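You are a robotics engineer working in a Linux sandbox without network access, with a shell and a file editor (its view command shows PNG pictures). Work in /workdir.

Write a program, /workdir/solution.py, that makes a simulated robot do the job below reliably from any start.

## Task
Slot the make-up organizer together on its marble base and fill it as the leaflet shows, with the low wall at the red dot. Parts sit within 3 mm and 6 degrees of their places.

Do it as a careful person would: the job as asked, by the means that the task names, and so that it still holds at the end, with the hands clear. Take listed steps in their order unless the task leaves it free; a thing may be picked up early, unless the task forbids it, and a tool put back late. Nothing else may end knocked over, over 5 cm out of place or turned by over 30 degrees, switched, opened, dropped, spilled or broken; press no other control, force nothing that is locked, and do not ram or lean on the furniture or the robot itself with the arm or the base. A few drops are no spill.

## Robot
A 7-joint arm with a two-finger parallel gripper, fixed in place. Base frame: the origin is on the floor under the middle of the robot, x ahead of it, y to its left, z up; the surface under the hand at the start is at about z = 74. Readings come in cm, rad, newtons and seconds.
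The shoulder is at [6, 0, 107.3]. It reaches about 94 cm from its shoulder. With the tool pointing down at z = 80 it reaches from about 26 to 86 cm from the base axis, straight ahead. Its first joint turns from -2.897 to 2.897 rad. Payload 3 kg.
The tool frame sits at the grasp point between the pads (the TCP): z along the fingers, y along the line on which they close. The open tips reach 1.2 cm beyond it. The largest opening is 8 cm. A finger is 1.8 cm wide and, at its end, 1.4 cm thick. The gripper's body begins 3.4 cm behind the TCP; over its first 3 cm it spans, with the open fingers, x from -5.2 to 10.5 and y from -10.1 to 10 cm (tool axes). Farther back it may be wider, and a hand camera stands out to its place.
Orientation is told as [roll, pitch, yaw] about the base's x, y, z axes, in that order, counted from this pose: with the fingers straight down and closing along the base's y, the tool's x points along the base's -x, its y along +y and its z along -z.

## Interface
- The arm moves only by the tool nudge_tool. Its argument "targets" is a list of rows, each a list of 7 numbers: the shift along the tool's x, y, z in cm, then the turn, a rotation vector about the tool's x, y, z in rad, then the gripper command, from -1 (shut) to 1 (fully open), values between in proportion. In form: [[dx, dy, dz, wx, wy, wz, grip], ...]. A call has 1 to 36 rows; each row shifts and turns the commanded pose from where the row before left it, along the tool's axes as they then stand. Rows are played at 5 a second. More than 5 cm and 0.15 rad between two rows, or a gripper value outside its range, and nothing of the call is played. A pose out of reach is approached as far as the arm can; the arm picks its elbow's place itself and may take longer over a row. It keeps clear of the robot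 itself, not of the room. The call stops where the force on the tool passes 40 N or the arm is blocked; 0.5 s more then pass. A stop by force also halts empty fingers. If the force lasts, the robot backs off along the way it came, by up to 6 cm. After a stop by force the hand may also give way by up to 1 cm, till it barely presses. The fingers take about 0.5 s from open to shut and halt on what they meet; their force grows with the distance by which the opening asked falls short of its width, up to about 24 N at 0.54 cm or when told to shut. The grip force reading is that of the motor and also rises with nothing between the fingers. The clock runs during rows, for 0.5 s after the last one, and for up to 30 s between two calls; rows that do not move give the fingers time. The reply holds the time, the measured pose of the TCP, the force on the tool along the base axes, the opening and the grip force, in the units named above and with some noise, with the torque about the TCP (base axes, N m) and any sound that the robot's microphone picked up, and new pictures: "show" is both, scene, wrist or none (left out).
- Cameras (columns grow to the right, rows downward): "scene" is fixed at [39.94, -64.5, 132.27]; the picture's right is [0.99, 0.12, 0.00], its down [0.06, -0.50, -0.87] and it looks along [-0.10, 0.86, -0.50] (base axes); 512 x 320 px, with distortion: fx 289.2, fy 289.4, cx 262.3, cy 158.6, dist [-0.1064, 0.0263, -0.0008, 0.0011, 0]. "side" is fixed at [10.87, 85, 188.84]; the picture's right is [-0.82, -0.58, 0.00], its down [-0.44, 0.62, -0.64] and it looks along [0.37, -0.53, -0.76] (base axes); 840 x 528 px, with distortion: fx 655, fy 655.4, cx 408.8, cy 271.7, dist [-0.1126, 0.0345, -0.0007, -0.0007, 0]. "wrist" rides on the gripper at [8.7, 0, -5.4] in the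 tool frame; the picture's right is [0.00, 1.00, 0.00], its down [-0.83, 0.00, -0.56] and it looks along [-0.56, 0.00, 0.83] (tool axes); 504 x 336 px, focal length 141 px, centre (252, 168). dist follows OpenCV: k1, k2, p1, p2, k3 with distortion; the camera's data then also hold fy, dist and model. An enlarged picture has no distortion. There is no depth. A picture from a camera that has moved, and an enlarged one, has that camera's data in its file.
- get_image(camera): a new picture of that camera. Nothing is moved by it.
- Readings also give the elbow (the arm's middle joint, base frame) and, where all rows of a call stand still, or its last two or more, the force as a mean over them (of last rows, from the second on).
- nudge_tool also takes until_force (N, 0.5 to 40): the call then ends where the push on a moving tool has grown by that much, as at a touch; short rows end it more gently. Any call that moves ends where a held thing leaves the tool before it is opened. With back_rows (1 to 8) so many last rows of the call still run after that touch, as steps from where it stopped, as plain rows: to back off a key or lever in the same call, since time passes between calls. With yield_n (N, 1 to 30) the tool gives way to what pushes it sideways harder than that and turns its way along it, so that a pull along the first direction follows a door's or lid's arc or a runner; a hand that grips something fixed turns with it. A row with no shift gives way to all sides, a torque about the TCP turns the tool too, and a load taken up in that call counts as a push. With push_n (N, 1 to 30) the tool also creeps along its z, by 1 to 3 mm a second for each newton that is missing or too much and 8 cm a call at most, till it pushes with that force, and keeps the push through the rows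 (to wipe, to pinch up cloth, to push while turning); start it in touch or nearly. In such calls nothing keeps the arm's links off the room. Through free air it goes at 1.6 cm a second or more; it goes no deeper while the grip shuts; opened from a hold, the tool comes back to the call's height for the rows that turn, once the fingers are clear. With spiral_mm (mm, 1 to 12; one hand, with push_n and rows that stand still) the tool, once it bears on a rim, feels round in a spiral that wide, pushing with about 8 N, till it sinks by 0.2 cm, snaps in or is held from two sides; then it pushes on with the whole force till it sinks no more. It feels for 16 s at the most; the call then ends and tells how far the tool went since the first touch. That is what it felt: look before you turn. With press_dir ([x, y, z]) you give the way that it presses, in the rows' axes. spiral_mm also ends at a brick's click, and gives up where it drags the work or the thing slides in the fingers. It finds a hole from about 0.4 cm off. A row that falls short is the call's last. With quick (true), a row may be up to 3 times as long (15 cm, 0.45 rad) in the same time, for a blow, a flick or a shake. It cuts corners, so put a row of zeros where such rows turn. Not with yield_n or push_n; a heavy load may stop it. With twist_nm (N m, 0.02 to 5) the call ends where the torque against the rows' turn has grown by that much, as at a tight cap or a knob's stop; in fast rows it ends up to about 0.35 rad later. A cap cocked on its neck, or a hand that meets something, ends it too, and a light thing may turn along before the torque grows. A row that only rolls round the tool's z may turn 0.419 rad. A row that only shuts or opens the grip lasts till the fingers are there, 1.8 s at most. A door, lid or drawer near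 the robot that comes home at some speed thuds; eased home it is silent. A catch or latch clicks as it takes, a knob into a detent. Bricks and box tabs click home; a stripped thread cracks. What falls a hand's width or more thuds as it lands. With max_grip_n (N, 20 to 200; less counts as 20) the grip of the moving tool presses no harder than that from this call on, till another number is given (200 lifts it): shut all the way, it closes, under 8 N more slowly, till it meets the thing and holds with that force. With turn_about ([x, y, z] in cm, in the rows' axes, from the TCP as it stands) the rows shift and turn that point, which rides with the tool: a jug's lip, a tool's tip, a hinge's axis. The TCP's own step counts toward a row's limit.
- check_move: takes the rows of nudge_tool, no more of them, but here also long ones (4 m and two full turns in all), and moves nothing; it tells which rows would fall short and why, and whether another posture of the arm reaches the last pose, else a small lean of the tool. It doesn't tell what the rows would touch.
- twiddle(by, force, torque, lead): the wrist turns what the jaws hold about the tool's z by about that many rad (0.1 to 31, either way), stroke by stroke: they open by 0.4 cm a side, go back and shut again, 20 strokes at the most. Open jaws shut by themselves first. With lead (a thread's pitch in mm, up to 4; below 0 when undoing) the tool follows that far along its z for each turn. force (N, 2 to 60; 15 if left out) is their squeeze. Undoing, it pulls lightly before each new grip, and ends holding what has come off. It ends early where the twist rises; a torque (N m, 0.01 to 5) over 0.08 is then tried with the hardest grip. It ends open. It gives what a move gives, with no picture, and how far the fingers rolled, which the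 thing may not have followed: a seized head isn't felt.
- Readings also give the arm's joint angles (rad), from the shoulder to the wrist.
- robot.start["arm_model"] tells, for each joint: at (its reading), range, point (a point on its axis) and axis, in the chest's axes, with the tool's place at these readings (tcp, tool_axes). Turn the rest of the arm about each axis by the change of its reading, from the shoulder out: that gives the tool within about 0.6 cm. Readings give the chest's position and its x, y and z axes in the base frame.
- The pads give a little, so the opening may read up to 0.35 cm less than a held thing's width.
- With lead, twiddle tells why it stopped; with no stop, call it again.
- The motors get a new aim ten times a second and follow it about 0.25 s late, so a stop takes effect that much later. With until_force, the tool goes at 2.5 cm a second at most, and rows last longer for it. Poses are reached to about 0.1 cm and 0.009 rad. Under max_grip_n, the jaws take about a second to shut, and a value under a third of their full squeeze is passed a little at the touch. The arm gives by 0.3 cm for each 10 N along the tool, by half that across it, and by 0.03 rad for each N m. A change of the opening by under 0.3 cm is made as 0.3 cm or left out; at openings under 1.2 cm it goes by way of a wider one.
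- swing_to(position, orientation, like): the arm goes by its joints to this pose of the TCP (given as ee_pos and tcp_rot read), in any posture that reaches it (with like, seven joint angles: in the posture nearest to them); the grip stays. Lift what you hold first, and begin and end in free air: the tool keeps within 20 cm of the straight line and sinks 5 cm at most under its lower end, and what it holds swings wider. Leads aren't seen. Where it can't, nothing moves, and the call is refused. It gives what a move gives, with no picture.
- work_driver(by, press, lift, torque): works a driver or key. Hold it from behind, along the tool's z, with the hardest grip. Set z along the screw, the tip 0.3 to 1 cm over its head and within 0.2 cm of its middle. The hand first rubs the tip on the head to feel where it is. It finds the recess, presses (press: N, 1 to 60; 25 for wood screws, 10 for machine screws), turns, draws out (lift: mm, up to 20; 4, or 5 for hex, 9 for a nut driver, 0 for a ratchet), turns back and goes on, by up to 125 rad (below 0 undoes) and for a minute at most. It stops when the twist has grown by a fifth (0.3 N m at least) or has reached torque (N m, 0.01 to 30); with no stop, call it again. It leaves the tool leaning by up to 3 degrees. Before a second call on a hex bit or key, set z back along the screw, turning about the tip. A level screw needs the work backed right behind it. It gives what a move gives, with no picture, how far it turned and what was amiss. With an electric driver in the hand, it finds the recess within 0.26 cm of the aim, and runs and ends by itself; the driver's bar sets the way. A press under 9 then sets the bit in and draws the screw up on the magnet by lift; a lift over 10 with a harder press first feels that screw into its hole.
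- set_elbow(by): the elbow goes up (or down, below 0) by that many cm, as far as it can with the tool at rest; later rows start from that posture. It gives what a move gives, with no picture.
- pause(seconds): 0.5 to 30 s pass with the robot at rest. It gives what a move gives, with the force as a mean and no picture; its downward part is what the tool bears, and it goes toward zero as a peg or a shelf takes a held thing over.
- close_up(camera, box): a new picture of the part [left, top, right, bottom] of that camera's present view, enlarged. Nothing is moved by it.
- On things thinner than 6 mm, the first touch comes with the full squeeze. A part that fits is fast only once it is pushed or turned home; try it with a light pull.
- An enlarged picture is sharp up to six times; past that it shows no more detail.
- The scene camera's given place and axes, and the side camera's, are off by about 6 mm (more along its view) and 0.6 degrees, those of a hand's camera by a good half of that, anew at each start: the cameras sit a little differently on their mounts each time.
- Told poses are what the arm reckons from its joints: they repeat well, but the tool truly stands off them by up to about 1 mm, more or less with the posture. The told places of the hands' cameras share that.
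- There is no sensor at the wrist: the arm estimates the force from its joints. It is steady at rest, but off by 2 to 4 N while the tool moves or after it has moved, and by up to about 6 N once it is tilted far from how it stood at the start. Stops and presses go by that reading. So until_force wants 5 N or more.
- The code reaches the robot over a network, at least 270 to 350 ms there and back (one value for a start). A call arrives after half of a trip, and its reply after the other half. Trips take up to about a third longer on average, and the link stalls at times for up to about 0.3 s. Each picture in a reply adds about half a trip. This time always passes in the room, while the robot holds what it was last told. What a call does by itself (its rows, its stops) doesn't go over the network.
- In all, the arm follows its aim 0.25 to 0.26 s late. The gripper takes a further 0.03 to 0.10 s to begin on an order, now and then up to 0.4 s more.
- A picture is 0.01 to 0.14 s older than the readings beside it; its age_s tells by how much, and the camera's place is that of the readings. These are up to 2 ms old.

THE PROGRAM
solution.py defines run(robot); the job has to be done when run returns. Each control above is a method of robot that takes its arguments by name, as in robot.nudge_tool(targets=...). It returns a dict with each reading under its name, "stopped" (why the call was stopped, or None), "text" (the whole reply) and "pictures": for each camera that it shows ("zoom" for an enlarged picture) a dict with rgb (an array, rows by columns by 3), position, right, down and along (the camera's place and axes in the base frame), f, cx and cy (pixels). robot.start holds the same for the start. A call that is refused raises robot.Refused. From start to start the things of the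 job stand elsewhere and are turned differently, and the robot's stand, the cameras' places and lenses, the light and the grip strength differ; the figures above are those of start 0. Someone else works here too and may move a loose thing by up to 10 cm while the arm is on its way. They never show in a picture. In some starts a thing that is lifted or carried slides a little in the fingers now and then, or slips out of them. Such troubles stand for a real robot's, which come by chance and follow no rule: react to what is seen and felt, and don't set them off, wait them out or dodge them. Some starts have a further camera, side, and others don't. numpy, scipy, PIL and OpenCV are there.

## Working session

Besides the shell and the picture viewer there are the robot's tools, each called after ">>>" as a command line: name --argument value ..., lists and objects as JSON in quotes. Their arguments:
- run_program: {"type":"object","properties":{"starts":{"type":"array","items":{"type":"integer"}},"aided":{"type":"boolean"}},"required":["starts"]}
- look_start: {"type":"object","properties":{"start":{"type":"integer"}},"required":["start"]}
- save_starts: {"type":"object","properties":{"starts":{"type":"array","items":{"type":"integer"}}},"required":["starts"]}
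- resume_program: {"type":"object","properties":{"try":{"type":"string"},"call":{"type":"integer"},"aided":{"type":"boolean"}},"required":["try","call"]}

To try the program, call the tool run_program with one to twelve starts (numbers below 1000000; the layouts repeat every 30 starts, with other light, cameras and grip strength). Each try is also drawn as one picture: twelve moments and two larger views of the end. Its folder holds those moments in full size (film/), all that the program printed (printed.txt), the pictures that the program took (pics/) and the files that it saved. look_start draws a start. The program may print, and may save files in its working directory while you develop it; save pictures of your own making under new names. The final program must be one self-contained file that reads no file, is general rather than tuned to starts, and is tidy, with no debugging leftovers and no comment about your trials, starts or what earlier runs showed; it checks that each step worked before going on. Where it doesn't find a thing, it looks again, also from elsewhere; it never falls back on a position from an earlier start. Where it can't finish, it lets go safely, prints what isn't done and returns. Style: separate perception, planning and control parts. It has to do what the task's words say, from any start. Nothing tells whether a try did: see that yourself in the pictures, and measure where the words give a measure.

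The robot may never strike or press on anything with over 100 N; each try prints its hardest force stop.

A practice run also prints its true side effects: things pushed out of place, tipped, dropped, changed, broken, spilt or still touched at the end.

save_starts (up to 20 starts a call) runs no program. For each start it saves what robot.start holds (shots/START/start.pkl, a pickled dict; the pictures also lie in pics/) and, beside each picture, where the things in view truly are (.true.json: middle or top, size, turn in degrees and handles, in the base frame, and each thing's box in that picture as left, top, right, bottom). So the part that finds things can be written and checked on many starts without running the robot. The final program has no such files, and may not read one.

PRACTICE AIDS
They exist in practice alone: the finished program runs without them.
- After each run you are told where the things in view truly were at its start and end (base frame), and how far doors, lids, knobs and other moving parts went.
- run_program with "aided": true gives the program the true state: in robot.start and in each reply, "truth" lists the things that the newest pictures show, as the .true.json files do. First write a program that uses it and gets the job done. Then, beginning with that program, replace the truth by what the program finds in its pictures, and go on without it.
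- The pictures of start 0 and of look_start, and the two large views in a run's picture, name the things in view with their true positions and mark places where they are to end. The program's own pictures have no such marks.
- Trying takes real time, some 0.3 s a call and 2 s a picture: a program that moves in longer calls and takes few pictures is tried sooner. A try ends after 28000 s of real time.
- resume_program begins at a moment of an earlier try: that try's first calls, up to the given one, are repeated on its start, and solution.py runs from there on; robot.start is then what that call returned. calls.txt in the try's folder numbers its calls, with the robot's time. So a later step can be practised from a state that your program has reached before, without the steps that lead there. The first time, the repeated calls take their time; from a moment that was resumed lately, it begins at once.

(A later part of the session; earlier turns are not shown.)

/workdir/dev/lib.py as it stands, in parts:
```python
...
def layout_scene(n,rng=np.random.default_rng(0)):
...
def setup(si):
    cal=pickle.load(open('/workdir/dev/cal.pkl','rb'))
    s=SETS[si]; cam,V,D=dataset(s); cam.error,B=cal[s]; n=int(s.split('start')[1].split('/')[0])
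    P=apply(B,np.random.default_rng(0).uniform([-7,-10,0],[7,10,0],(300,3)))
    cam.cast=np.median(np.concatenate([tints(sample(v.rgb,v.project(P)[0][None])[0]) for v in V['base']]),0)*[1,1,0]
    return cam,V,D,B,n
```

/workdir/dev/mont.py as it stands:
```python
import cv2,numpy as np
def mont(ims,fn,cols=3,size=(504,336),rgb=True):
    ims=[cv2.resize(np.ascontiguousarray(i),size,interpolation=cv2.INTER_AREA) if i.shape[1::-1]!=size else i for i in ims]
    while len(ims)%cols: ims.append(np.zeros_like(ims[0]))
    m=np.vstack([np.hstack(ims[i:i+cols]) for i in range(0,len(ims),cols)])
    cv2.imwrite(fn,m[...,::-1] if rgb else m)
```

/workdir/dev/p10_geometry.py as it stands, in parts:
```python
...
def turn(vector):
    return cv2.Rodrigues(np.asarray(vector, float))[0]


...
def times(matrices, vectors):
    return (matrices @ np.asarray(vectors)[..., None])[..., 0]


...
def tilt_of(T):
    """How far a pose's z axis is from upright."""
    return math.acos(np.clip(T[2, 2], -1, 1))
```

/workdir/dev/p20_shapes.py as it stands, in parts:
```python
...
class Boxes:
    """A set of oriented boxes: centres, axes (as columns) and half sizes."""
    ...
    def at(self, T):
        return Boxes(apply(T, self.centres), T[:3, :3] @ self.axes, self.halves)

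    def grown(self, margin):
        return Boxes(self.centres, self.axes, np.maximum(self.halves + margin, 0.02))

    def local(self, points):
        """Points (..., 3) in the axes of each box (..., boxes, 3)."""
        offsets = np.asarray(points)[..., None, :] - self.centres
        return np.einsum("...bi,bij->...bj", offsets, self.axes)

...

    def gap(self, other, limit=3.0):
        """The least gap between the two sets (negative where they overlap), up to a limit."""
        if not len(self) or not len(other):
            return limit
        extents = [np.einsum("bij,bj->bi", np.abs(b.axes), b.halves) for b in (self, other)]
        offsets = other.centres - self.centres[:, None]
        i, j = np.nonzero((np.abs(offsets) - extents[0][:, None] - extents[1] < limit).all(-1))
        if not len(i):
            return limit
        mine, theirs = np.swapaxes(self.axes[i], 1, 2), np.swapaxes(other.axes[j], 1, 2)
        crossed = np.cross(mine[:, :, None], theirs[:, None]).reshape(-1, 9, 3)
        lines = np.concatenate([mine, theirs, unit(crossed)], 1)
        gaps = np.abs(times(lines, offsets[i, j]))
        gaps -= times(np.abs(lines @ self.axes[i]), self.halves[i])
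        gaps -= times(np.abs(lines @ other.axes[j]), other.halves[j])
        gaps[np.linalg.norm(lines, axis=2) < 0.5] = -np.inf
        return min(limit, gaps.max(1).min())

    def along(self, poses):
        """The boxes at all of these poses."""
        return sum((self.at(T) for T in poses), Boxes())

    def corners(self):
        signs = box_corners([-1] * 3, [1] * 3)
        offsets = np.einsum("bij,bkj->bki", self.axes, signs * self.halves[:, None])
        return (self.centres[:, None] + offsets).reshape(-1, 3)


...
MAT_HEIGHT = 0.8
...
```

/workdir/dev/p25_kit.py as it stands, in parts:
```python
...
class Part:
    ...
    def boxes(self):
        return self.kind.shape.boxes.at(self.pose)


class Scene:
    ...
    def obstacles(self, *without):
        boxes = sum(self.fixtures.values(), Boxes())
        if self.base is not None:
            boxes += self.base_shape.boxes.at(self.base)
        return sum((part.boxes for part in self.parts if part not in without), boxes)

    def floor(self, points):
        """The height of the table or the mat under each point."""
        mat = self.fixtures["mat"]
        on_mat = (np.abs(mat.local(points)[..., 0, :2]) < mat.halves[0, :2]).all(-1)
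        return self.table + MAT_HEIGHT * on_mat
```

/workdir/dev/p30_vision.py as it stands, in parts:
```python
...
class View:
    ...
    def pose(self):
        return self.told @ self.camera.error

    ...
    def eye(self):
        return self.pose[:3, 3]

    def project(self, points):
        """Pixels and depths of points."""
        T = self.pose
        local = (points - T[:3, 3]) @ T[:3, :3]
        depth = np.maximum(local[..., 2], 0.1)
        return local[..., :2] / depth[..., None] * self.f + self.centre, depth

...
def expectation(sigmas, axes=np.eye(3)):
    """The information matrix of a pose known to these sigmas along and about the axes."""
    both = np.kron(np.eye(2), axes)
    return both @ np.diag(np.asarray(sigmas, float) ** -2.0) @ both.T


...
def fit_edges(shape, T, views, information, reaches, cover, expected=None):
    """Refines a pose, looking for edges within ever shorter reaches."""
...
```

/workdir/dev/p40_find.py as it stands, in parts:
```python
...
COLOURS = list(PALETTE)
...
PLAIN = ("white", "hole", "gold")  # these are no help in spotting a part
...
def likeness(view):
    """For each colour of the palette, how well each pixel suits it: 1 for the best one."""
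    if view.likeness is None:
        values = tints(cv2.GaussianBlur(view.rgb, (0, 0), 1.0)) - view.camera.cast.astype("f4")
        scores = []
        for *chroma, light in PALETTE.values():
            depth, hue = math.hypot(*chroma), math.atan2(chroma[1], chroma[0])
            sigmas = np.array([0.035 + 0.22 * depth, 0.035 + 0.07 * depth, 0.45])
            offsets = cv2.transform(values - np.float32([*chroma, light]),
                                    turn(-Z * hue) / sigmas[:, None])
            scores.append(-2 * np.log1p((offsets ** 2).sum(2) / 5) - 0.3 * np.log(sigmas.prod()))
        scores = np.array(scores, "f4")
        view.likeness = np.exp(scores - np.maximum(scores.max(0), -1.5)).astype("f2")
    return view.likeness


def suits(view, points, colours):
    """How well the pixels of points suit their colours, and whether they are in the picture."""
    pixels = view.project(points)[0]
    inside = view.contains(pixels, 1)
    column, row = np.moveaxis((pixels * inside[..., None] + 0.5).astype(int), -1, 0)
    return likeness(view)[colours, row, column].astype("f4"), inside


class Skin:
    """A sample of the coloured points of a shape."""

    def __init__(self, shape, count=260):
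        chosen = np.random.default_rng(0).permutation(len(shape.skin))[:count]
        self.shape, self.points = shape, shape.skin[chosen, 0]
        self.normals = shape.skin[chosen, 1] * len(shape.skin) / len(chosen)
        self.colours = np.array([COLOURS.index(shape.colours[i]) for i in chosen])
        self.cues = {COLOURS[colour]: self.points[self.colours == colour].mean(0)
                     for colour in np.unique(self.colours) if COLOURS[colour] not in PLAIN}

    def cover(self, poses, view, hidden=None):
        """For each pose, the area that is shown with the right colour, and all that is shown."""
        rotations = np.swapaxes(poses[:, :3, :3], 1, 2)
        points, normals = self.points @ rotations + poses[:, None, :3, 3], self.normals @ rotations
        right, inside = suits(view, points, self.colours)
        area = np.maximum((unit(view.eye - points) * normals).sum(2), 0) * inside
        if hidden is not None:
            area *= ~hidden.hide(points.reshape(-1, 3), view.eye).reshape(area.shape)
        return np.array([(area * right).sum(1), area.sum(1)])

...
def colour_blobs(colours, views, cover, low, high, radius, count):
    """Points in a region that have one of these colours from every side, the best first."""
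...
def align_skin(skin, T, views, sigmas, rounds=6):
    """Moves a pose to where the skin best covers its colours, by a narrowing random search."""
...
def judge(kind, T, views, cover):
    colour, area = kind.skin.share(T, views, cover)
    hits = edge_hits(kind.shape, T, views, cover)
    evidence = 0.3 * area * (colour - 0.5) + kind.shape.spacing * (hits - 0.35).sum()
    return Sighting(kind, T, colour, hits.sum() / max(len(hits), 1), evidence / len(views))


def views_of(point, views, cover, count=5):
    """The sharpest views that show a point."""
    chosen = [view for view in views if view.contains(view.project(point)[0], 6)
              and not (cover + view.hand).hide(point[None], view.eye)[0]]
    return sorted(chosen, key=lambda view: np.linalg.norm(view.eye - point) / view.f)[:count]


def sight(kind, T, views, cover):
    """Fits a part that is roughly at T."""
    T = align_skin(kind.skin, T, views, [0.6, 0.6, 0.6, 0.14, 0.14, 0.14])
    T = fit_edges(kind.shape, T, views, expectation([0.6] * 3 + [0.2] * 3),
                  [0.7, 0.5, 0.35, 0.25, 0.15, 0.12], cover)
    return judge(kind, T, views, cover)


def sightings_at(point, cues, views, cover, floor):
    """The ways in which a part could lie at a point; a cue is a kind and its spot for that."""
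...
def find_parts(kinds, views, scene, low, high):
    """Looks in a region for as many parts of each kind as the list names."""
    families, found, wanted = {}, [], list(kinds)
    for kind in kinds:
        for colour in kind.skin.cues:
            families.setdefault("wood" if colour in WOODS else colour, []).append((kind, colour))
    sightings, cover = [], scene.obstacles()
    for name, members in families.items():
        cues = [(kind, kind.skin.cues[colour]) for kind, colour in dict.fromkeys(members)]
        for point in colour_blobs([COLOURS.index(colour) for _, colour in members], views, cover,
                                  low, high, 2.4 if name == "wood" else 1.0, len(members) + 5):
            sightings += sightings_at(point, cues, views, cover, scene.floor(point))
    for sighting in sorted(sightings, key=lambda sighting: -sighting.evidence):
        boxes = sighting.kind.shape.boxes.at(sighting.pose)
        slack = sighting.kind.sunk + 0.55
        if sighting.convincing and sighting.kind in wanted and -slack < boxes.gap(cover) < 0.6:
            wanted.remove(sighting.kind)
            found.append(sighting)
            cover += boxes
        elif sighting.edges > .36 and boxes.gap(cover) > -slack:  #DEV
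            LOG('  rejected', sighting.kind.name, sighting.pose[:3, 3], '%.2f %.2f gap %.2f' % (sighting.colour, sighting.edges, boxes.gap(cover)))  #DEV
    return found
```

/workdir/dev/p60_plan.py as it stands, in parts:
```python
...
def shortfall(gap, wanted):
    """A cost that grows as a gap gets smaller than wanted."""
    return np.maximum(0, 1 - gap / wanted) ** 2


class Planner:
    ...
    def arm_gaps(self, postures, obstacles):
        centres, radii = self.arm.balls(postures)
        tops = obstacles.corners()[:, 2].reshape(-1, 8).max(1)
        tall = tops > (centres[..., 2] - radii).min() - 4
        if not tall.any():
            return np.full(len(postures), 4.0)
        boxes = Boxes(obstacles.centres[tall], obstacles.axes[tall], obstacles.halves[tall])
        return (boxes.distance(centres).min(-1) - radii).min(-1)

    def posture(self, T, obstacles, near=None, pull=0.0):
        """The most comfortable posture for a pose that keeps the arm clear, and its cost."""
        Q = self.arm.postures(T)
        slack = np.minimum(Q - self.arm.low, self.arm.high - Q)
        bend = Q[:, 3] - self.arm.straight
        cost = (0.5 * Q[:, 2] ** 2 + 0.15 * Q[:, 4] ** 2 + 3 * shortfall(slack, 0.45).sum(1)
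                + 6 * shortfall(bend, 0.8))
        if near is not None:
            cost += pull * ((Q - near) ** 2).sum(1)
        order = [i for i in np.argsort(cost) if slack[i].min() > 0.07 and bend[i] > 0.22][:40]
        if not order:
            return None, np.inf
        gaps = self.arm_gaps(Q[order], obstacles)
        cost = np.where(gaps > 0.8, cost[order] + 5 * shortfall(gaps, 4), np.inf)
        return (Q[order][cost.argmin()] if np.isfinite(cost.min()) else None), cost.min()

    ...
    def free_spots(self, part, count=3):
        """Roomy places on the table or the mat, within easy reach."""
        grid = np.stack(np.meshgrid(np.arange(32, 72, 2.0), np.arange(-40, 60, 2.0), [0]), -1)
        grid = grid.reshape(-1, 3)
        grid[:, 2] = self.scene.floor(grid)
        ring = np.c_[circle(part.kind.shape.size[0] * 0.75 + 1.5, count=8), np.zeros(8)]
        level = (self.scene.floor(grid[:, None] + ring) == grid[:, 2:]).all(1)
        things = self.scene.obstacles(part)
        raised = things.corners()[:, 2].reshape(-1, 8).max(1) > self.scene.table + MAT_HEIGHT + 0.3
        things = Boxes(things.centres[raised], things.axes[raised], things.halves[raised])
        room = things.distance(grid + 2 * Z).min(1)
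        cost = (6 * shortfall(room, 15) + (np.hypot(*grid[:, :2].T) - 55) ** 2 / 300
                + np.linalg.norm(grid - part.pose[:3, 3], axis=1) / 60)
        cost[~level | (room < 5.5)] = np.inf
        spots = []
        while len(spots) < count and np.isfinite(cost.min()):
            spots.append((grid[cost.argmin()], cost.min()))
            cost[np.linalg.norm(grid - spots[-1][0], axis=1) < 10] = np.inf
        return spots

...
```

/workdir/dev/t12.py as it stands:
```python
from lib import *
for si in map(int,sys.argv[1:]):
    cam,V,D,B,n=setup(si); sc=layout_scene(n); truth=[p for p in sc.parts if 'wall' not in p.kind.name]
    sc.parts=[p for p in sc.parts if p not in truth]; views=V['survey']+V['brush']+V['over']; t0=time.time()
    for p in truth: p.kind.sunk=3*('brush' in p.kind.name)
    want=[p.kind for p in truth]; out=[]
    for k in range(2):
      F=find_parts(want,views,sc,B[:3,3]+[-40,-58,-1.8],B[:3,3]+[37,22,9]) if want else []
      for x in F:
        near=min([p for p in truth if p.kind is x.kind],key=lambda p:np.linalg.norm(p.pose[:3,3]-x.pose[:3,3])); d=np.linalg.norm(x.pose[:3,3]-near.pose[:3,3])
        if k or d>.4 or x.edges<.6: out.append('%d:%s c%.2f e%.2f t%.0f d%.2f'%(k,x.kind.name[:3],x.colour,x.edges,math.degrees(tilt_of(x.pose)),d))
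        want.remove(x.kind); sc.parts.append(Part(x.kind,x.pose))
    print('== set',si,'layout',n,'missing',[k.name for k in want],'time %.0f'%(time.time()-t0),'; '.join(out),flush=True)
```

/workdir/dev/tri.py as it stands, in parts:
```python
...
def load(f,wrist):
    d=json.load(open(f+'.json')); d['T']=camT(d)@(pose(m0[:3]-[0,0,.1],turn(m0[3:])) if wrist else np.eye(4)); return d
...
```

```bash
cd /workdir/dev; export OMP_NUM_THREADS=1 OPENBLAS_NUM_THREADS=1; cat p40_find.py | sed -n 60,175p; cat > t17.py <<'E'
from lib import *
ims=[]
for si,name in ((4,'bottle'),(12,'bottle')):
    cam,V,D,B,n=setup(si); sc=layout_scene(n); b=[p for p in sc.parts if p.kind.name==name][0]; sc.parts.remove(b); views=V['survey']+V['over']; ob=sc.obstacles()
    vs=views_of(b.pose[:3,3],views,ob); print(n,name,b.pose[:3,3],len(vs))
    for c in b.kind.skin.cues:
        bl=colour_blobs([COLOURS.index(c)],views,ob,B[:3,3]+[-40,-58,-1.8],B[:3,3]+[37,22,9],2.4 if c=='peach' else 1,6); print('  ',c,np.array(bl).round().tolist())
        for p in bl:
            if np.linalg.norm(p-b.pose[:3,3])<7: print('     ',p,[(x.pose[:3,3],'%.2f %.2f t%.0f'%(x.colour,x.edges,math.degrees(tilt_of(x.pose)))) for x in sightings_at(p,[(b.kind,b.kind.skin.cues[c])],views,ob,sc.floor(p))])
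E
python3 t17.py
```

```text
        """For each pose, the area that is shown with the right colour, and all that is shown."""
        rotations = np.swapaxes(poses[:, :3, :3], 1, 2)
        points, normals = self.points @ rotations + poses[:, None, :3, 3], self.normals @ rotations
        right, inside = suits(view, points, self.colours)
        area = np.maximum((unit(view.eye - points) * normals).sum(2), 0) * inside
        if hidden is not None:
            area *= ~hidden.hide(points.reshape(-1, 3), view.eye).reshape(area.shape)
        return np.array([(area * right).sum(1), area.sum(1)])

    def merits(self, poses, views):
        right, shown = sum(self.cover(poses, view) for view in views)
        return right - 0.5 * shown

    def share(self, T, views, cover):
        """The share of the visible skin that has the right colour, and that skin's area."""
        own = self.shape.boxes.grown(-0.15).at(T)
        right, shown = sum(self.cover(T[None], view, cover + own + view.hand)[:, 0] for view in views)
        return right / max(shown, 1e-6), shown


def colour_blobs(colours, views, cover, low, high, radius, count):
    """Points in a region that have one of these colours from every side, the best first."""
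    ticks = [np.arange(a, b, 1.0) for a, b in zip(low, high)]
    grid = np.stack(np.meshgrid(*ticks, indexing="ij"), -1)
    points = grid.reshape(-1, 3)
    values, seen = [], []
    for view in views:
        right, inside = suits(view, points, np.array(colours)[:, None])
        values.append(right.max(0))
        seen.append(inside)
    values, seen = np.array(values), np.array(seen)
    likely = np.flatnonzero(((values > 0.5) & seen).sum(0) >= 2)
    likely = likely[cover.distance(points[likely]).min(1) > 0.6 * (radius - 1)]
    for view, row in zip(views, seen):
        row[likely] &= ~(cover + view.hand).hide(points[likely], view.eye)
    scores = np.zeros(len(points))
    scores[likely] = ((values * seen).sum(0) / (seen.sum(0) + 0.5))[likely] ** 2
    scores = scores.reshape(grid.shape[:3])
    scores = (ndimage.gaussian_filter(scores, 0.45 * radius)
              - 1.5 * ndimage.gaussian_filter(scores, radius + 1.5)).ravel()
    blobs = []
    while len(blobs) < count and scores.max() > 0.06:
        blobs.append(points[scores.argmax()])
        scores[np.linalg.norm(points - blobs[-1], axis=1) < radius + 2.5] = 0
    return blobs


def align_skin(skin, T, views, sigmas, rounds=6):
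    """Moves a pose to where the skin best covers its colours, by a narrowing random search."""
    rng, sigmas = np.random.default_rng(1), np.array(sigmas, float)
    for _ in range(rounds):
        twists = rng.normal(size=(90, 6)) * sigmas
        poses = np.tile(T, (len(twists), 1, 1))
        poses[:, :3, :3] = Rotation.from_rotvec(twists[:, 3:]).as_matrix() @ T[:3, :3]
        poses[:, :3, 3] += twists[:, :3]
        elite = twists[np.argsort(-skin.merits(poses, views))[:12]]
        T = twisted(T, elite.mean(0))
        sigmas = 0.5 * sigmas + 0.5 * np.sqrt((elite ** 2).mean(0))
    return T


@dataclass
class Sighting:
    kind: Kind
    pose: np.ndarray
    colour: float  # the share of its skin that has the right colour
    edges: float  # the share of its edges that were found
    evidence: float  # how much of the pictures it explains

    @property
    def convincing(self):
        return self.colour > 0.55 and self.edges > 0.36 and self.colour + self.edges > 1.15


def judge(kind, T, views, cover):
    colour, area = kind.skin.share(T, views, cover)
    hits = edge_hits(kind.shape, T, views, cover)
    evidence = 0.3 * area * (colour - 0.5) + kind.shape.spacing * (hits - 0.35).sum()
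    return Sighting(kind, T, colour, hits.sum() / max(len(hits), 1), evidence / len(views))


def views_of(point, views, cover, count=5):
    """The sharpest views that show a point."""
    chosen = [view for view in views if view.contains(view.project(point)[0], 6)
              and not (cover + view.hand).hide(point[None], view.eye)[0]]
    return sorted(chosen, key=lambda view: np.linalg.norm(view.eye - point) / view.f)[:count]


def sight(kind, T, views, cover):
    """Fits a part that is roughly at T."""
    T = align_skin(kind.skin, T, views, [0.6, 0.6, 0.6, 0.14, 0.14, 0.14])
    T = fit_edges(kind.shape, T, views, expectation([0.6] * 3 + [0.2] * 3),
                  [0.7, 0.5, 0.35, 0.25, 0.15, 0.12], cover)
    return judge(kind, T, views, cover)


def sightings_at(point, cues, views, cover, floor):
    """The ways in which a part could lie at a point; a cue is a kind and its spot for that."""
    views = views_of(point, views, cover)
    if len(views) < 2:
        return []
    guesses = []
    for kind, core in cues:
        for stance in kind.stances:
            rotations = [turn(Z * yaw) @ stance for yaw in np.arange(0, math.tau, math.pi / 12)]
            poses = np.array([pose(point + offset - R @ core, R) for R in rotations
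                              for offset in np.r_[np.eye(3), -np.eye(3), np.zeros((1, 3))]])
            lowest = floor + np.abs(stance[2]) @ kind.shape.size / 2
            poses[:, 2, 3] = np.maximum(poses[:, 2, 3], lowest)
            merits = kind.skin.merits(poses, views)
            guesses.append((merits.max(), kind, poses[merits.argmax()]))
    least = 0.5 * max([merit for merit, _, _ in guesses] + [0])
    return [sight(kind, T, views, cover) for merit, kind, T in guesses if merit > least]


def find_parts(kinds, views, scene, low, high):
17 bottle [ 53.8 -23.4  79.6] 4
   black [[54.0, -23.0, 85.0], [69.0, 39.0, 78.0], [45.0, 9.0, 75.0], [82.0, 38.0, 75.0], [24.0, 35.0, 84.0], [24.0, 30.0, 83.0]]
      [ 53.57 -22.98  84.73] [(array([ 53.74, -22.63,  79.12]), '0.77 0.37 t15')]
   peach [[52.0, -19.0, 77.0], [53.0, -24.0, 82.0], [57.0, -25.0, 79.0], [53.0, 37.0, 79.0], [45.0, 10.0, 77.0], [84.0, 9.0, 81.0]]
      [ 51.57 -18.98  76.73] [(array([ 54.78, -21.49,  76.7 ]), '0.64 0.12 t57')]
      [ 52.57 -23.98  81.73] [(array([ 53.99, -27.62,  80.11]), '0.63 0.09 t97'), (array([ 53.47, -22.86,  79.12]), '0.68 0.21 t141')]
      [ 56.57 -24.98  78.73] [(array([ 56.24, -26.66,  79.14]), '0.67 0.11 t89')]
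5 bottle [ 50.7 -27.6  76.4] 4
   black [[76.0, -18.0, 75.0], [86.0, -4.0, 75.0], [85.0, 13.0, 80.0], [83.0, 31.0, 77.0], [83.0, 7.0, 77.0], [77.0, 41.0, 77.0]]
   peach [[50.0, -23.0, 78.0], [83.0, 11.0, 81.0], [83.0, 30.0, 79.0], [75.0, -20.0, 84.0], [39.0, 1.0, 84.0], [75.0, 36.0, 79.0]]
      [ 49.73 -23.16  77.64] [(array([ 53.17, -23.63,  75.9 ]), '0.73 0.27 t97')]
```

```bash
cd /workdir/dev; export OMP_NUM_THREADS=1 OPENBLAS_NUM_THREADS=1; python3 - <<'E'
s=open('p40_find.py').read()
s=s.replace('''        self.cues = {COLOURS[colour]: self.points[self.colours == colour].mean(0)
                     for colour in np.unique(self.colours) if COLOURS[colour] not in PLAIN}
''','''        self.cues = {colour: self.spine(colour) for colour in dict.fromkeys(shape.colours)
                     if colour not in PLAIN}

    def spine(self, colour):
        """Points along the middle of what has this colour."""
        points = self.points[self.colours == COLOURS.index(colour)]
        low, high = points.min(0), points.max(0)
        half = np.eye(3)[(high - low).argmax()] * ((high - low).max() / 2 - 1)
        count = 1 + int(half.max() / 0.9)
        return (low + high) / 2 + np.linspace(-half, half, count) * (count > 1)
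''')
a=s.index("def sight(kind"); b=s.index("def find_parts")
s=s[:a]+'''def sight(kind, T, views, cover):
    """Fits a part that is roughly at T: first as lying level there, then as lying anyhow."""
    found = []
    for sigmas in ([0.6, 0.6, 0.05, 0.004, 0.004, 0.14], [0.6, 0.6, 0.6, 0.14, 0.14, 0.14]):
        fitted = align_skin(kind.skin, T, views, sigmas)
        fitted = fit_edges(kind.shape, fitted, views, expectation(sigmas), [0.7, 0.5, 0.35], cover)
        fitted = fit_edges(kind.shape, fitted, views, expectation([0.4] * 3 + [0.1] * 3),
                           [0.35, 0.25, 0.15, 0.12], cover)
        found.append(judge(kind, fitted, views, cover))
        if found[0].edges > 0.62 or found[0].colour < 0.5:
            break
    return max(found, key=lambda sighting: sighting.evidence)


def sightings_at(point, cues, views, cover, floor):
    """The ways in which a part could lie at a point; a cue is a kind and its colour there."""
    views = views_of(point, views, cover)
    if len(views) < 2:
        return []
    guesses = []
    for kind, colour in cues:
        for stance in kind.stances:
            turns = len(kind.symmetries) if abs(stance[2, 2]) > 0.5 else 1
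            rotations = [turn(Z * yaw) @ stance for yaw in np.arange(0, math.tau / turns, 0.262)]
            poses = np.array([pose(point + offset - R @ spot, R) for R in rotations
                              for spot in kind.skin.cues[colour] for offset in (0 * X, X, -X, Y, -Y)])
            heights, lowest = poses[:, 2, 3], floor + np.abs(stance[2]) @ kind.shape.size / 2
            poses[:, 2, 3] = np.where(heights < lowest + 2.5, lowest, heights)
            merits = kind.skin.merits(poses, views)
            guesses.append((merits.max(), kind, poses[merits.argmax()]))
    least = 0.6 * max([merit for merit, _, _ in guesses] + [0])
    return [sight(kind, T, views, cover) for merit, kind, T in guesses if merit > least]


'''+s[b:]
s=s.replace("        cues = [(kind, kind.skin.cues[colour]) for kind, colour in dict.fromkeys(members)]\n","        cues = list(dict.fromkeys(members))\n")
open('p40_find.py','w').write(s)
E
(python3 t12.py 0 1 2 3 4 5 > o1.txt 2>&1 &  python3 t12.py 6 7 8 9 10 11 12 > o2.txt 2>&1; wait); cat o1.txt o2.txt | grep -v 'rejected.*brush'
```

```text
== set 0 layout 6 missing [] time 72 0:bot c0.96 e0.59 t92 d0.16
== set 1 layout 1 missing [] time 69 0:bot c0.84 e0.59 t0 d0.21
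== set 2 layout 10 missing [] time 65 
== set 3 layout 14 missing [] time 74 0:bot c0.84 e0.55 t91 d0.16
  rejected bottle [20.3  36.98 82.46] 0.79 0.45 gap 3.00
== set 4 layout 17 missing [] time 66 0:bot c0.76 e0.60 t0 d0.22
== set 5 layout 19 missing [] time 64 
== set 6 layout 2 missing [] time 77 0:bot c0.86 e0.59 t0 d0.26
== set 7 layout 22 missing [] time 69 
== set 8 layout 23 missing [] time 70 
== set 9 layout 26 missing [] time 69 
== set 10 layout 29 missing ['pale holder'] time 84 
== set 11 layout 4 missing [] time 60 
== set 12 layout 5 missing [] time 48 0:pur c0.86 e0.59 t1 d0.20
```

```bash
cd /workdir/dev; export OMP_NUM_THREADS=1 OPENBLAS_NUM_THREADS=1; cat > t17.py <<'E'
from lib import *
import cProfile,pstats
cam,V,D,B,n=setup(10); sc=layout_scene(n); P=[p for p in sc.parts if p.kind.name=='pale holder']; print([p.pose[:3,3] for p in P])
for p in P: sc.parts.remove(p)
views=V['survey']+V['brush']+V['over']; ob=sc.obstacles()
pr=cProfile.Profile(); pr.enable()
bl=colour_blobs([COLOURS.index('pale')],views,ob,B[:3,3]+[-40,-58,-1.8],B[:3,3]+[37,22,9],2.4,8)
for p in bl: print('     ',p,[(x.pose[:3,3],'%.2f %.2f t%.0f'%(x.colour,x.edges,math.degrees(tilt_of(x.pose)))) for x in sightings_at(p,[(P[0].kind,'pale')],views,ob,sc.floor(p))])
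pr.disable(); pstats.Stats(pr).sort_stats('tottime').print_stats(9)
E
python3 t17.py | grep -v '^$' | cut -c1-220
```

```text
[array([ 55.8, -10.4,  77.5]), array([ 42. , -18.1,  76.7]), array([ 67.5, -14.2,  77.5])]
      [54.64 -9.94 77.72] [(array([ 55.81, -10.31,  77.39]), '0.95 0.83 t0'), (array([ 55.64, -10.56,  77.85]), '0.81 0.48 t95'), (array([ 55.81, -10.31,  77.38]), '0.88 0.82 t180')]
      [ 66.64 -12.94  77.72] [(array([ 67.49, -14.12,  77.49]), '0.95 0.87 t1'), (array([ 67.8 , -14.23,  77.29]), '0.85 0.46 t90'), (array([ 67.5 , -14.12,  77.48]), '0.88 0.88 t179')]
      [53.64 37.06 78.72] [(array([55.55, 38.99, 75.59]), '0.78 0.15 t44'), (array([55.72, 39.84, 75.01]), '0.81 0.12 t115'), (array([56.15, 40.01, 74.95]), '0.73 0.22 t125')]
      [ 40.64 -16.94  77.72] [(array([ 42.26, -18.33,  76.07]), '0.88 0.35 t94')]
      [75.64 -8.94 79.72] [(array([ 78.17, -10.62,  76.8 ]), '0.76 0.09 t39'), (array([78.23, -9.09, 76.05]), '0.82 0.25 t83'), (array([79.09, -9.79, 76.41]), '0.71 0.11 t163')]
      [58.64 37.06 78.72] [(array([60.2 , 39.3 , 74.11]), '0.87 0.05 t39'), (array([56.81, 39.7 , 74.53]), '0.87 0.15 t104'), (array([59.79, 39.99, 74.34]), '0.79 0.10 t141')]
      [64.64 37.06 78.72] [(array([64.81, 39.73, 75.62]), '0.75 0.16 t58'), (array([64.67, 39.32, 74.44]), '0.78 0.20 t105'), (array([65.03, 40.08, 74.98]), '0.74 0.21 t133')]
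      [74.64 36.06 78.72] [(array([73.97, 39.93, 74.57]), '0.75 0.34 t112')]
         1058577 function calls (1055401 primitive calls) in 35.197 seconds
   Ordered by: internal time
   List reduced from 293 to 9 due to restriction <9>
   ncalls  tottime  percall  cumtime  percall filename:lineno(function)
    35501    8.389    0.000    8.389    0.000 {method 'reduce' of 'numpy.ufunc' objects}
     7617    6.293    0.001    6.293    0.001 {built-in method numpy._core._multiarray_umath.c_einsum}
     1363    3.156    0.002   13.264    0.010 /workdir/dev/p40_find.py:67(cover)
     5770    2.722    0.000    2.799    0.000 /workdir/dev/p30_vision.py:44(project)
     3092    1.655    0.001   12.199    0.004 /workdir/dev/p20_shapes.py:40(hide)
     1378    1.311    0.001    9.139    0.007 /workdir/dev/p40_find.py:40(suits)
     1424    1.185    0.001   11.160    0.008 /workdir/dev/p30_vision.py:100(__init__)
     1378    1.156    0.001    3.204    0.002 /workdir/dev/p40_find.py:24(likeness)
     6193    0.826    0.000    7.095    0.001 /workdir/dev/p20_shapes.py:30(local)
```

```bash
cd /workdir/dev; export OMP_NUM_THREADS=1 OPENBLAS_NUM_THREADS=1; python3 - <<'E'
s=open('p20_shapes.py').read()
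a=s.index("    def local(self, points):"); b=s.index("    def gap(self")
s=s[:a]+'''    def only(self, chosen):
        return Boxes(self.centres[chosen], self.axes[chosen], self.halves[chosen])

    @property
    def extents(self):
        """The half sizes along the outer axes."""
        return times(np.abs(self.axes), self.halves)

    @property
    def tops(self):
        return self.centres[:, 2] + self.extents[:, 2]

    def local(self, points):
        """The coordinates of points in each box, as an array by axis, box and point."""
        lines = self.axes.transpose(2, 0, 1)
        return lines @ np.reshape(points, (-1, 3)).T - (lines * self.centres).sum(2)[..., None]

    def distance(self, points):
        """The signed distance of each point from the nearest box."""
        outside = np.abs(self.local(points)) - self.halves.T[..., None]
        each = np.sqrt((np.maximum(outside, 0) ** 2).sum(0)) + np.minimum(outside.max(0), 0)
        return each.min(0, initial=np.inf).reshape(np.shape(points)[:-1])

    def hide(self, points, eye):
        """Which of the points can't be seen from the eye."""
        if not len(self) or not len(points):
            return np.zeros(len(points), bool)
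        low, high = np.minimum(points.min(0), eye), np.maximum(points.max(0), eye)
        near = self.only((np.abs(self.centres - (low + high) / 2)
                          < self.extents + (high - low) / 2).all(1))
        start, halves = near.local(eye), near.halves.T[..., None]
        pace = 1 / (near.local(points) - start + 1e-11)
        middle, spread = -start * pace, halves * np.abs(pace)
        enter, leave = (middle - spread).max(0), (middle + spread).min(0)
        return ((enter < leave) & (enter < 1) & (leave > 0)).any(0)

'''+s[b:]
s=s.replace('''        extents = [np.einsum("bij,bj->bi", np.abs(b.axes), b.halves) for b in (self, other)]
''','').replace("extents[0][:, None] - extents[1] < limit","self.extents[:, None] - other.extents < limit")
s=s.replace('''        return sum((self.at(T) for T in poses), Boxes())
''','''        poses = np.asarray(poses)[:, None]
        return Boxes(times(poses[..., :3, :3], self.centres) + poses[..., :3, 3],
                     poses[..., :3, :3] @ self.axes, np.tile(self.halves, (len(poses), 1)))
''')
open('p20_shapes.py','w').write(s)
s=open('p25_kit.py').read()
s=s.replace('''        mat = self.fixtures["mat"]
        on_mat = (np.abs(mat.local(points)[..., 0, :2]) < mat.halves[0, :2]).all(-1)
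        return self.table + MAT_HEIGHT * on_mat''','''        level = np.asarray(points) * [1, 1, 0] + Z * (self.table + MAT_HEIGHT / 2)
        return self.table + MAT_HEIGHT * (self.fixtures["mat"].distance(level) < 0)''')
open('p25_kit.py','w').write(s)
s=open('p60_plan.py').read()
a=s.index("        tops = obstacles.corners()"); b=s.index("    def posture(")
s=s[:a]+'''        tall = obstacles.only(obstacles.tops > (centres[..., 2] - radii).min() - 4)
        return np.minimum((tall.distance(centres) - radii).min(-1), 4.0)

'''+s[b:]
a=s.index("        raised = things.corners()"); b=s.index("        cost = (6 * shortfall(room")
s=s[:a]+'''        room = things.only(things.tops > self.scene.table + MAT_HEIGHT + 0.3).distance(grid + 2 * Z)
'''+s[b:]
open('p60_plan.py','w').write(s)
s=open('p40_find.py').read()
s=s.replace("cover.distance(points[likely]).min(1)","cover.distance(points[likely])")
a=s.index("def suits("); b=s.index("class Skin")
s=s[:a]+'''def suits(view, rays, colours):
    """How well what lies along rays (by axis first) suits these colours, and whether it shows."""
    x, y, depth = np.tensordot(view.pose[:3, :3].T.astype("f4"), rays, 1)
    scale = np.float32(view.f) / np.maximum(depth, 0.1)
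    column, row = (values * scale + np.float32(centre + 0.5)
                   for values, centre in zip((x, y), view.centre))
    height, width = view.rgb.shape[:2]
    inside = (column > 0) & (column < width) & (row > 0) & (row < height)
    pixels = (row.astype("i4") * width + column.astype("i4")) * inside
    return likeness(view).take(pixels + colours * height * width) / np.float32(255), inside


'''+s[b:]
s=s.replace('''np.exp(scores - np.maximum(scores.max(0), -1.5)).astype("f2")''','''(255 * np.exp(scores - np.maximum(scores.max(0), -1.5))).astype("u1")''')
s=s.replace("np.log1p((offsets ** 2).sum(2) / 5) - 0.3 * np.log(sigmas.prod()))","np.log1p(cv2.transform(offsets ** 2, np.full((1, 3), 0.2)))\n                          - 0.3 * math.log(sigmas.prod()))")
a=s.index("    def cover(self, poses"); b=s.index("def colour_blobs")
s=s[:a]+'''    def areas(self, poses, views, hiding=None):
        """For each pose, the area that shows with the right colour, and all the area that shows."""
        rotations = poses[:, :3, :3].transpose(1, 0, 2)
        points = (rotations @ self.points.T + poses[:, :3, 3].T[..., None]).astype("f4")
        normals = (rotations @ self.normals.T).astype("f4")
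        total = np.zeros((2, len(poses)))
        for view in views:
            rays = points - view.eye.astype("f4")[:, None, None]
            right, shown = suits(view, rays, self.colours)
            if hiding is not None:
                shown &= ~(hiding + view.hand).hide(points.reshape(3, -1).T, view.eye)
            area = np.maximum(-(rays * normals).sum(0), 0) / np.sqrt((rays ** 2).sum(0)) * shown
            total += (area * right).sum(1), area.sum(1)
        return total

    def merits(self, poses, views):
        right, shown = self.areas(poses, views)
        return right - 0.5 * shown

    def share(self, T, views, cover):
        """The share of the visible skin that has the right colour, and that skin's area."""
        own = self.shape.boxes.grown(-0.15).at(T)
        right, shown = self.areas(T[None], views, cover + own)[:, 0]
        return right / max(shown, 1e-6), shown


'''+s[b:]
s=s.replace("suits(view, points, np.array(colours)[:, None])",'suits(view, (points - view.eye).T.astype("f4"), np.unique(colours)[:, None])')
a=s.index("def sight(kind"); b=s.index("def find_parts")
s=s[:a]+'''LEVEL = [0.7, 0.7, 0.05, 0.004, 0.004, 0.14]  # how unsure the pose of a part on the flat is
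ANYHOW = [0.6, 0.6, 0.6, 0.14, 0.14, 0.14]


def sight(kind, T, views, cover):
    """Fits a part that is roughly at T: first as lying level there, then as lying anyhow."""
    found = []
    for sigmas in (LEVEL, ANYHOW):
        fitted = align_skin(kind.skin, T, views, sigmas) if found else T
        fitted = fit_edges(kind.shape, fitted, views, expectation(sigmas), [0.7, 0.5, 0.35], cover)
        fitted = fit_edges(kind.shape, fitted, views, expectation([0.4] * 3 + [0.1] * 3),
                           [0.35, 0.25, 0.15, 0.12], cover)
        found.append(judge(kind, fitted, views, cover))
        if found[0].edges > 0.62 or found[0].colour < 0.5:
            break
    return max(found, key=lambda sighting: sighting.evidence)


def sightings_at(point, cues, views, cover, floor):
    """The ways in which a part could lie at a point; a cue is a kind and its colour there."""
    views = views_of(point, views, cover)
    if len(views) < 2:
        return []
    guesses = []
    for kind, colour in cues:
        for stance in kind.stances:
            turns = len(kind.symmetries) if abs(stance[2, 2]) > 0.5 else 1
            rotations = [turn(Z * yaw) @ stance for yaw in np.arange(0, math.tau / turns, 0.262)]
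            poses = np.array([pose(point + offset - R @ spot, R) for R in rotations
                              for spot in kind.skin.cues[colour] for offset in (0 * X, X, -X, Y, -Y)])
            heights, lowest = poses[:, 2, 3], floor + np.abs(stance[2]) @ kind.shape.size / 2
            poses[:, 2, 3] = np.where(heights < lowest + 2.5, lowest, heights)
            T = align_skin(kind.skin, poses[kind.skin.merits(poses, views).argmax()], views, LEVEL)
            if kind.shape.boxes.at(T).gap(cover) > -1.5 - kind.sunk:
                guesses.append((kind.skin.merits(T[None], views)[0], kind, T))
    least = 0.6 * max([merit for merit, _, _ in guesses] + [0])
    return [sight(kind, T, views, cover) for merit, kind, T in guesses if merit > least]


'''+s[b:]
open('p40_find.py','w').write(s)
s=open('p30_vision.py').read()
s=s.replace('''        local = (points - T[:3, 3]) @ T[:3, :3]
''','''        local = (points - T[:3, 3]) @ T[:3, :3]
''')
open('p30_vision.py','w').write(s)
E
python3 t17.py | grep -v '^$' | cut -c1-200;  (python3 t12.py 0 1 2 3 4 5 > o1.txt 2>&1 &  python3 t12.py 6 7 8 9 10 11 12 > o2.txt 2>&1; wait); cat o1.txt o2.txt | grep -v 'rejected.*brush'
```

```text
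[array([ 55.8, -10.4,  77.5]), array([ 42. , -18.1,  76.7]), array([ 67.5, -14.2,  77.5])]
      [54.64 -9.94 77.72] [(array([ 55.81, -10.31,  77.39]), '0.95 0.83 t0'), (array([ 55.64, -10.56,  77.85]), '0.81 0.48 t95'), (array([ 55.81, -10.31,  77.38]), '0.88 0.82 t180')]
      [ 66.64 -12.94  77.72] [(array([ 67.49, -14.12,  77.49]), '0.95 0.87 t1'), (array([ 67.8 , -14.23,  77.28]), '0.85 0.46 t90'), (array([ 67.5 , -14.12,  77.48]), '0.88 0.88 t179')]
      [53.64 37.06 78.72] [(array([55.62, 38.86, 75.87]), '0.76 0.13 t40'), (array([56.66, 39.42, 75.21]), '0.78 0.18 t117'), (array([55.94, 39.31, 75.19]), '0.81 0.19 t121')]
      [ 40.64 -16.94  77.72] [(array([ 42.05, -18.04,  76.58]), '0.99 0.86 t1'), (array([ 42.26, -18.33,  76.07]), '0.88 0.35 t94'), (array([ 42.06, -18.04,  76.56]), '0.90 0.87 t179')]
      [75.64 -8.94 79.72] [(array([78.36, -9.01, 75.66]), '0.81 0.21 t85')]
      [58.64 37.06 78.72] [(array([60.46, 39.58, 73.92]), '0.88 0.21 t37'), (array([56.49, 39.56, 75.28]), '0.83 0.16 t116'), (array([57.81, 40.09, 74.18]), '0.79 0.11 t124')]
      [64.64 37.06 78.72] [(array([65.14, 39.84, 74.85]), '0.72 0.19 t44'), (array([64.67, 39.89, 74.74]), '0.77 0.24 t114'), (array([65.08, 40.06, 74.81]), '0.74 0.19 t133')]
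      [73.64 36.06 78.72] []
         1015679 function calls (1012832 primitive calls) in 10.144 seconds
   Ordered by: internal time
   List reduced from 317 to 9 due to restriction <9>
   ncalls  tottime  percall  cumtime  percall filename:lineno(function)
     1466    1.152    0.001    1.699    0.001 /workdir/dev/p40_find.py:24(likeness)
    44616    0.960    0.000    0.960    0.000 {method 'reduce' of 'numpy.ufunc' objects}
     2718    0.855    0.000    1.824    0.001 /workdir/dev/p20_shapes.py:53(hide)
     1248    0.779    0.001    4.595    0.004 /workdir/dev/p30_vision.py:100(__init__)
      297    0.521    0.002    1.746    0.006 /workdir/dev/p40_find.py:72(areas)
     1466    0.463    0.000    2.634    0.002 /workdir/dev/p40_find.py:41(suits)
     1248    0.455    0.000    2.209    0.002 /workdir/dev/p30_vision.py:76(visible_edges)
     5445    0.395    0.000    0.480    0.000 /workdir/dev/p20_shapes.py:42(local)
== set 0 layout 6 missing [] time 23 0:bot c0.96 e0.59 t92 d0.16
== set 1 layout 1 missing [] time 29 0:bot c0.84 e0.59 t0 d0.22
== set 2 layout 10 missing [] time 29 
== set 3 layout 14 missing [] time 30 0:bot c0.84 e0.55 t91 d0.16; 0:red c0.80 e0.60 t1 d0.11
  rejected bottle [21.03 38.27 81.24] 0.92 0.57 gap 3.00
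== set 4 layout 17 missing [] time 31 0:bot c0.76 e0.60 t0 d0.22
== set 5 layout 19 missing [] time 26 
== set 6 layout 2 missing [] time 22 0:bot c0.86 e0.59 t0 d0.26; 0:red c0.80 e0.61 t1 d0.42
== set 7 layout 22 missing [] time 34 
== set 8 layout 23 missing [] time 32 
== set 9 layout 26 missing [] time 33 1:pal c0.96 e0.79 t0 d0.14
== set 10 layout 29 missing [] time 26 
== set 11 layout 4 missing [] time 24 
== set 12 layout 5 missing [] time 22 0:pur c0.86 e0.59 t1 d0.19
```

```bash
cd /workdir/dev; export OMP_NUM_THREADS=1 OPENBLAS_NUM_THREADS=1; cat > t18.py <<'E'
from lib import *
ims=[]
for n in (3,8,13):
    st=pickle.load(open(f'../shots/{n}/start.pkl','rb')); im=st['pictures']['scene']['rgb']; ims.append(cv2.resize(im[60:220,250:490],(504,336),interpolation=cv2.INTER_CUBIC))
for si in (0,3,8):
    cam,V,D,B,n=setup(si); ims.append(np.clip(V['survey'][6].rgb*1.3,0,255).astype('u1'))
mont(ims,'/workdir/pics/a.png')
E
python3 t18.py
```

```text
(no output)
```

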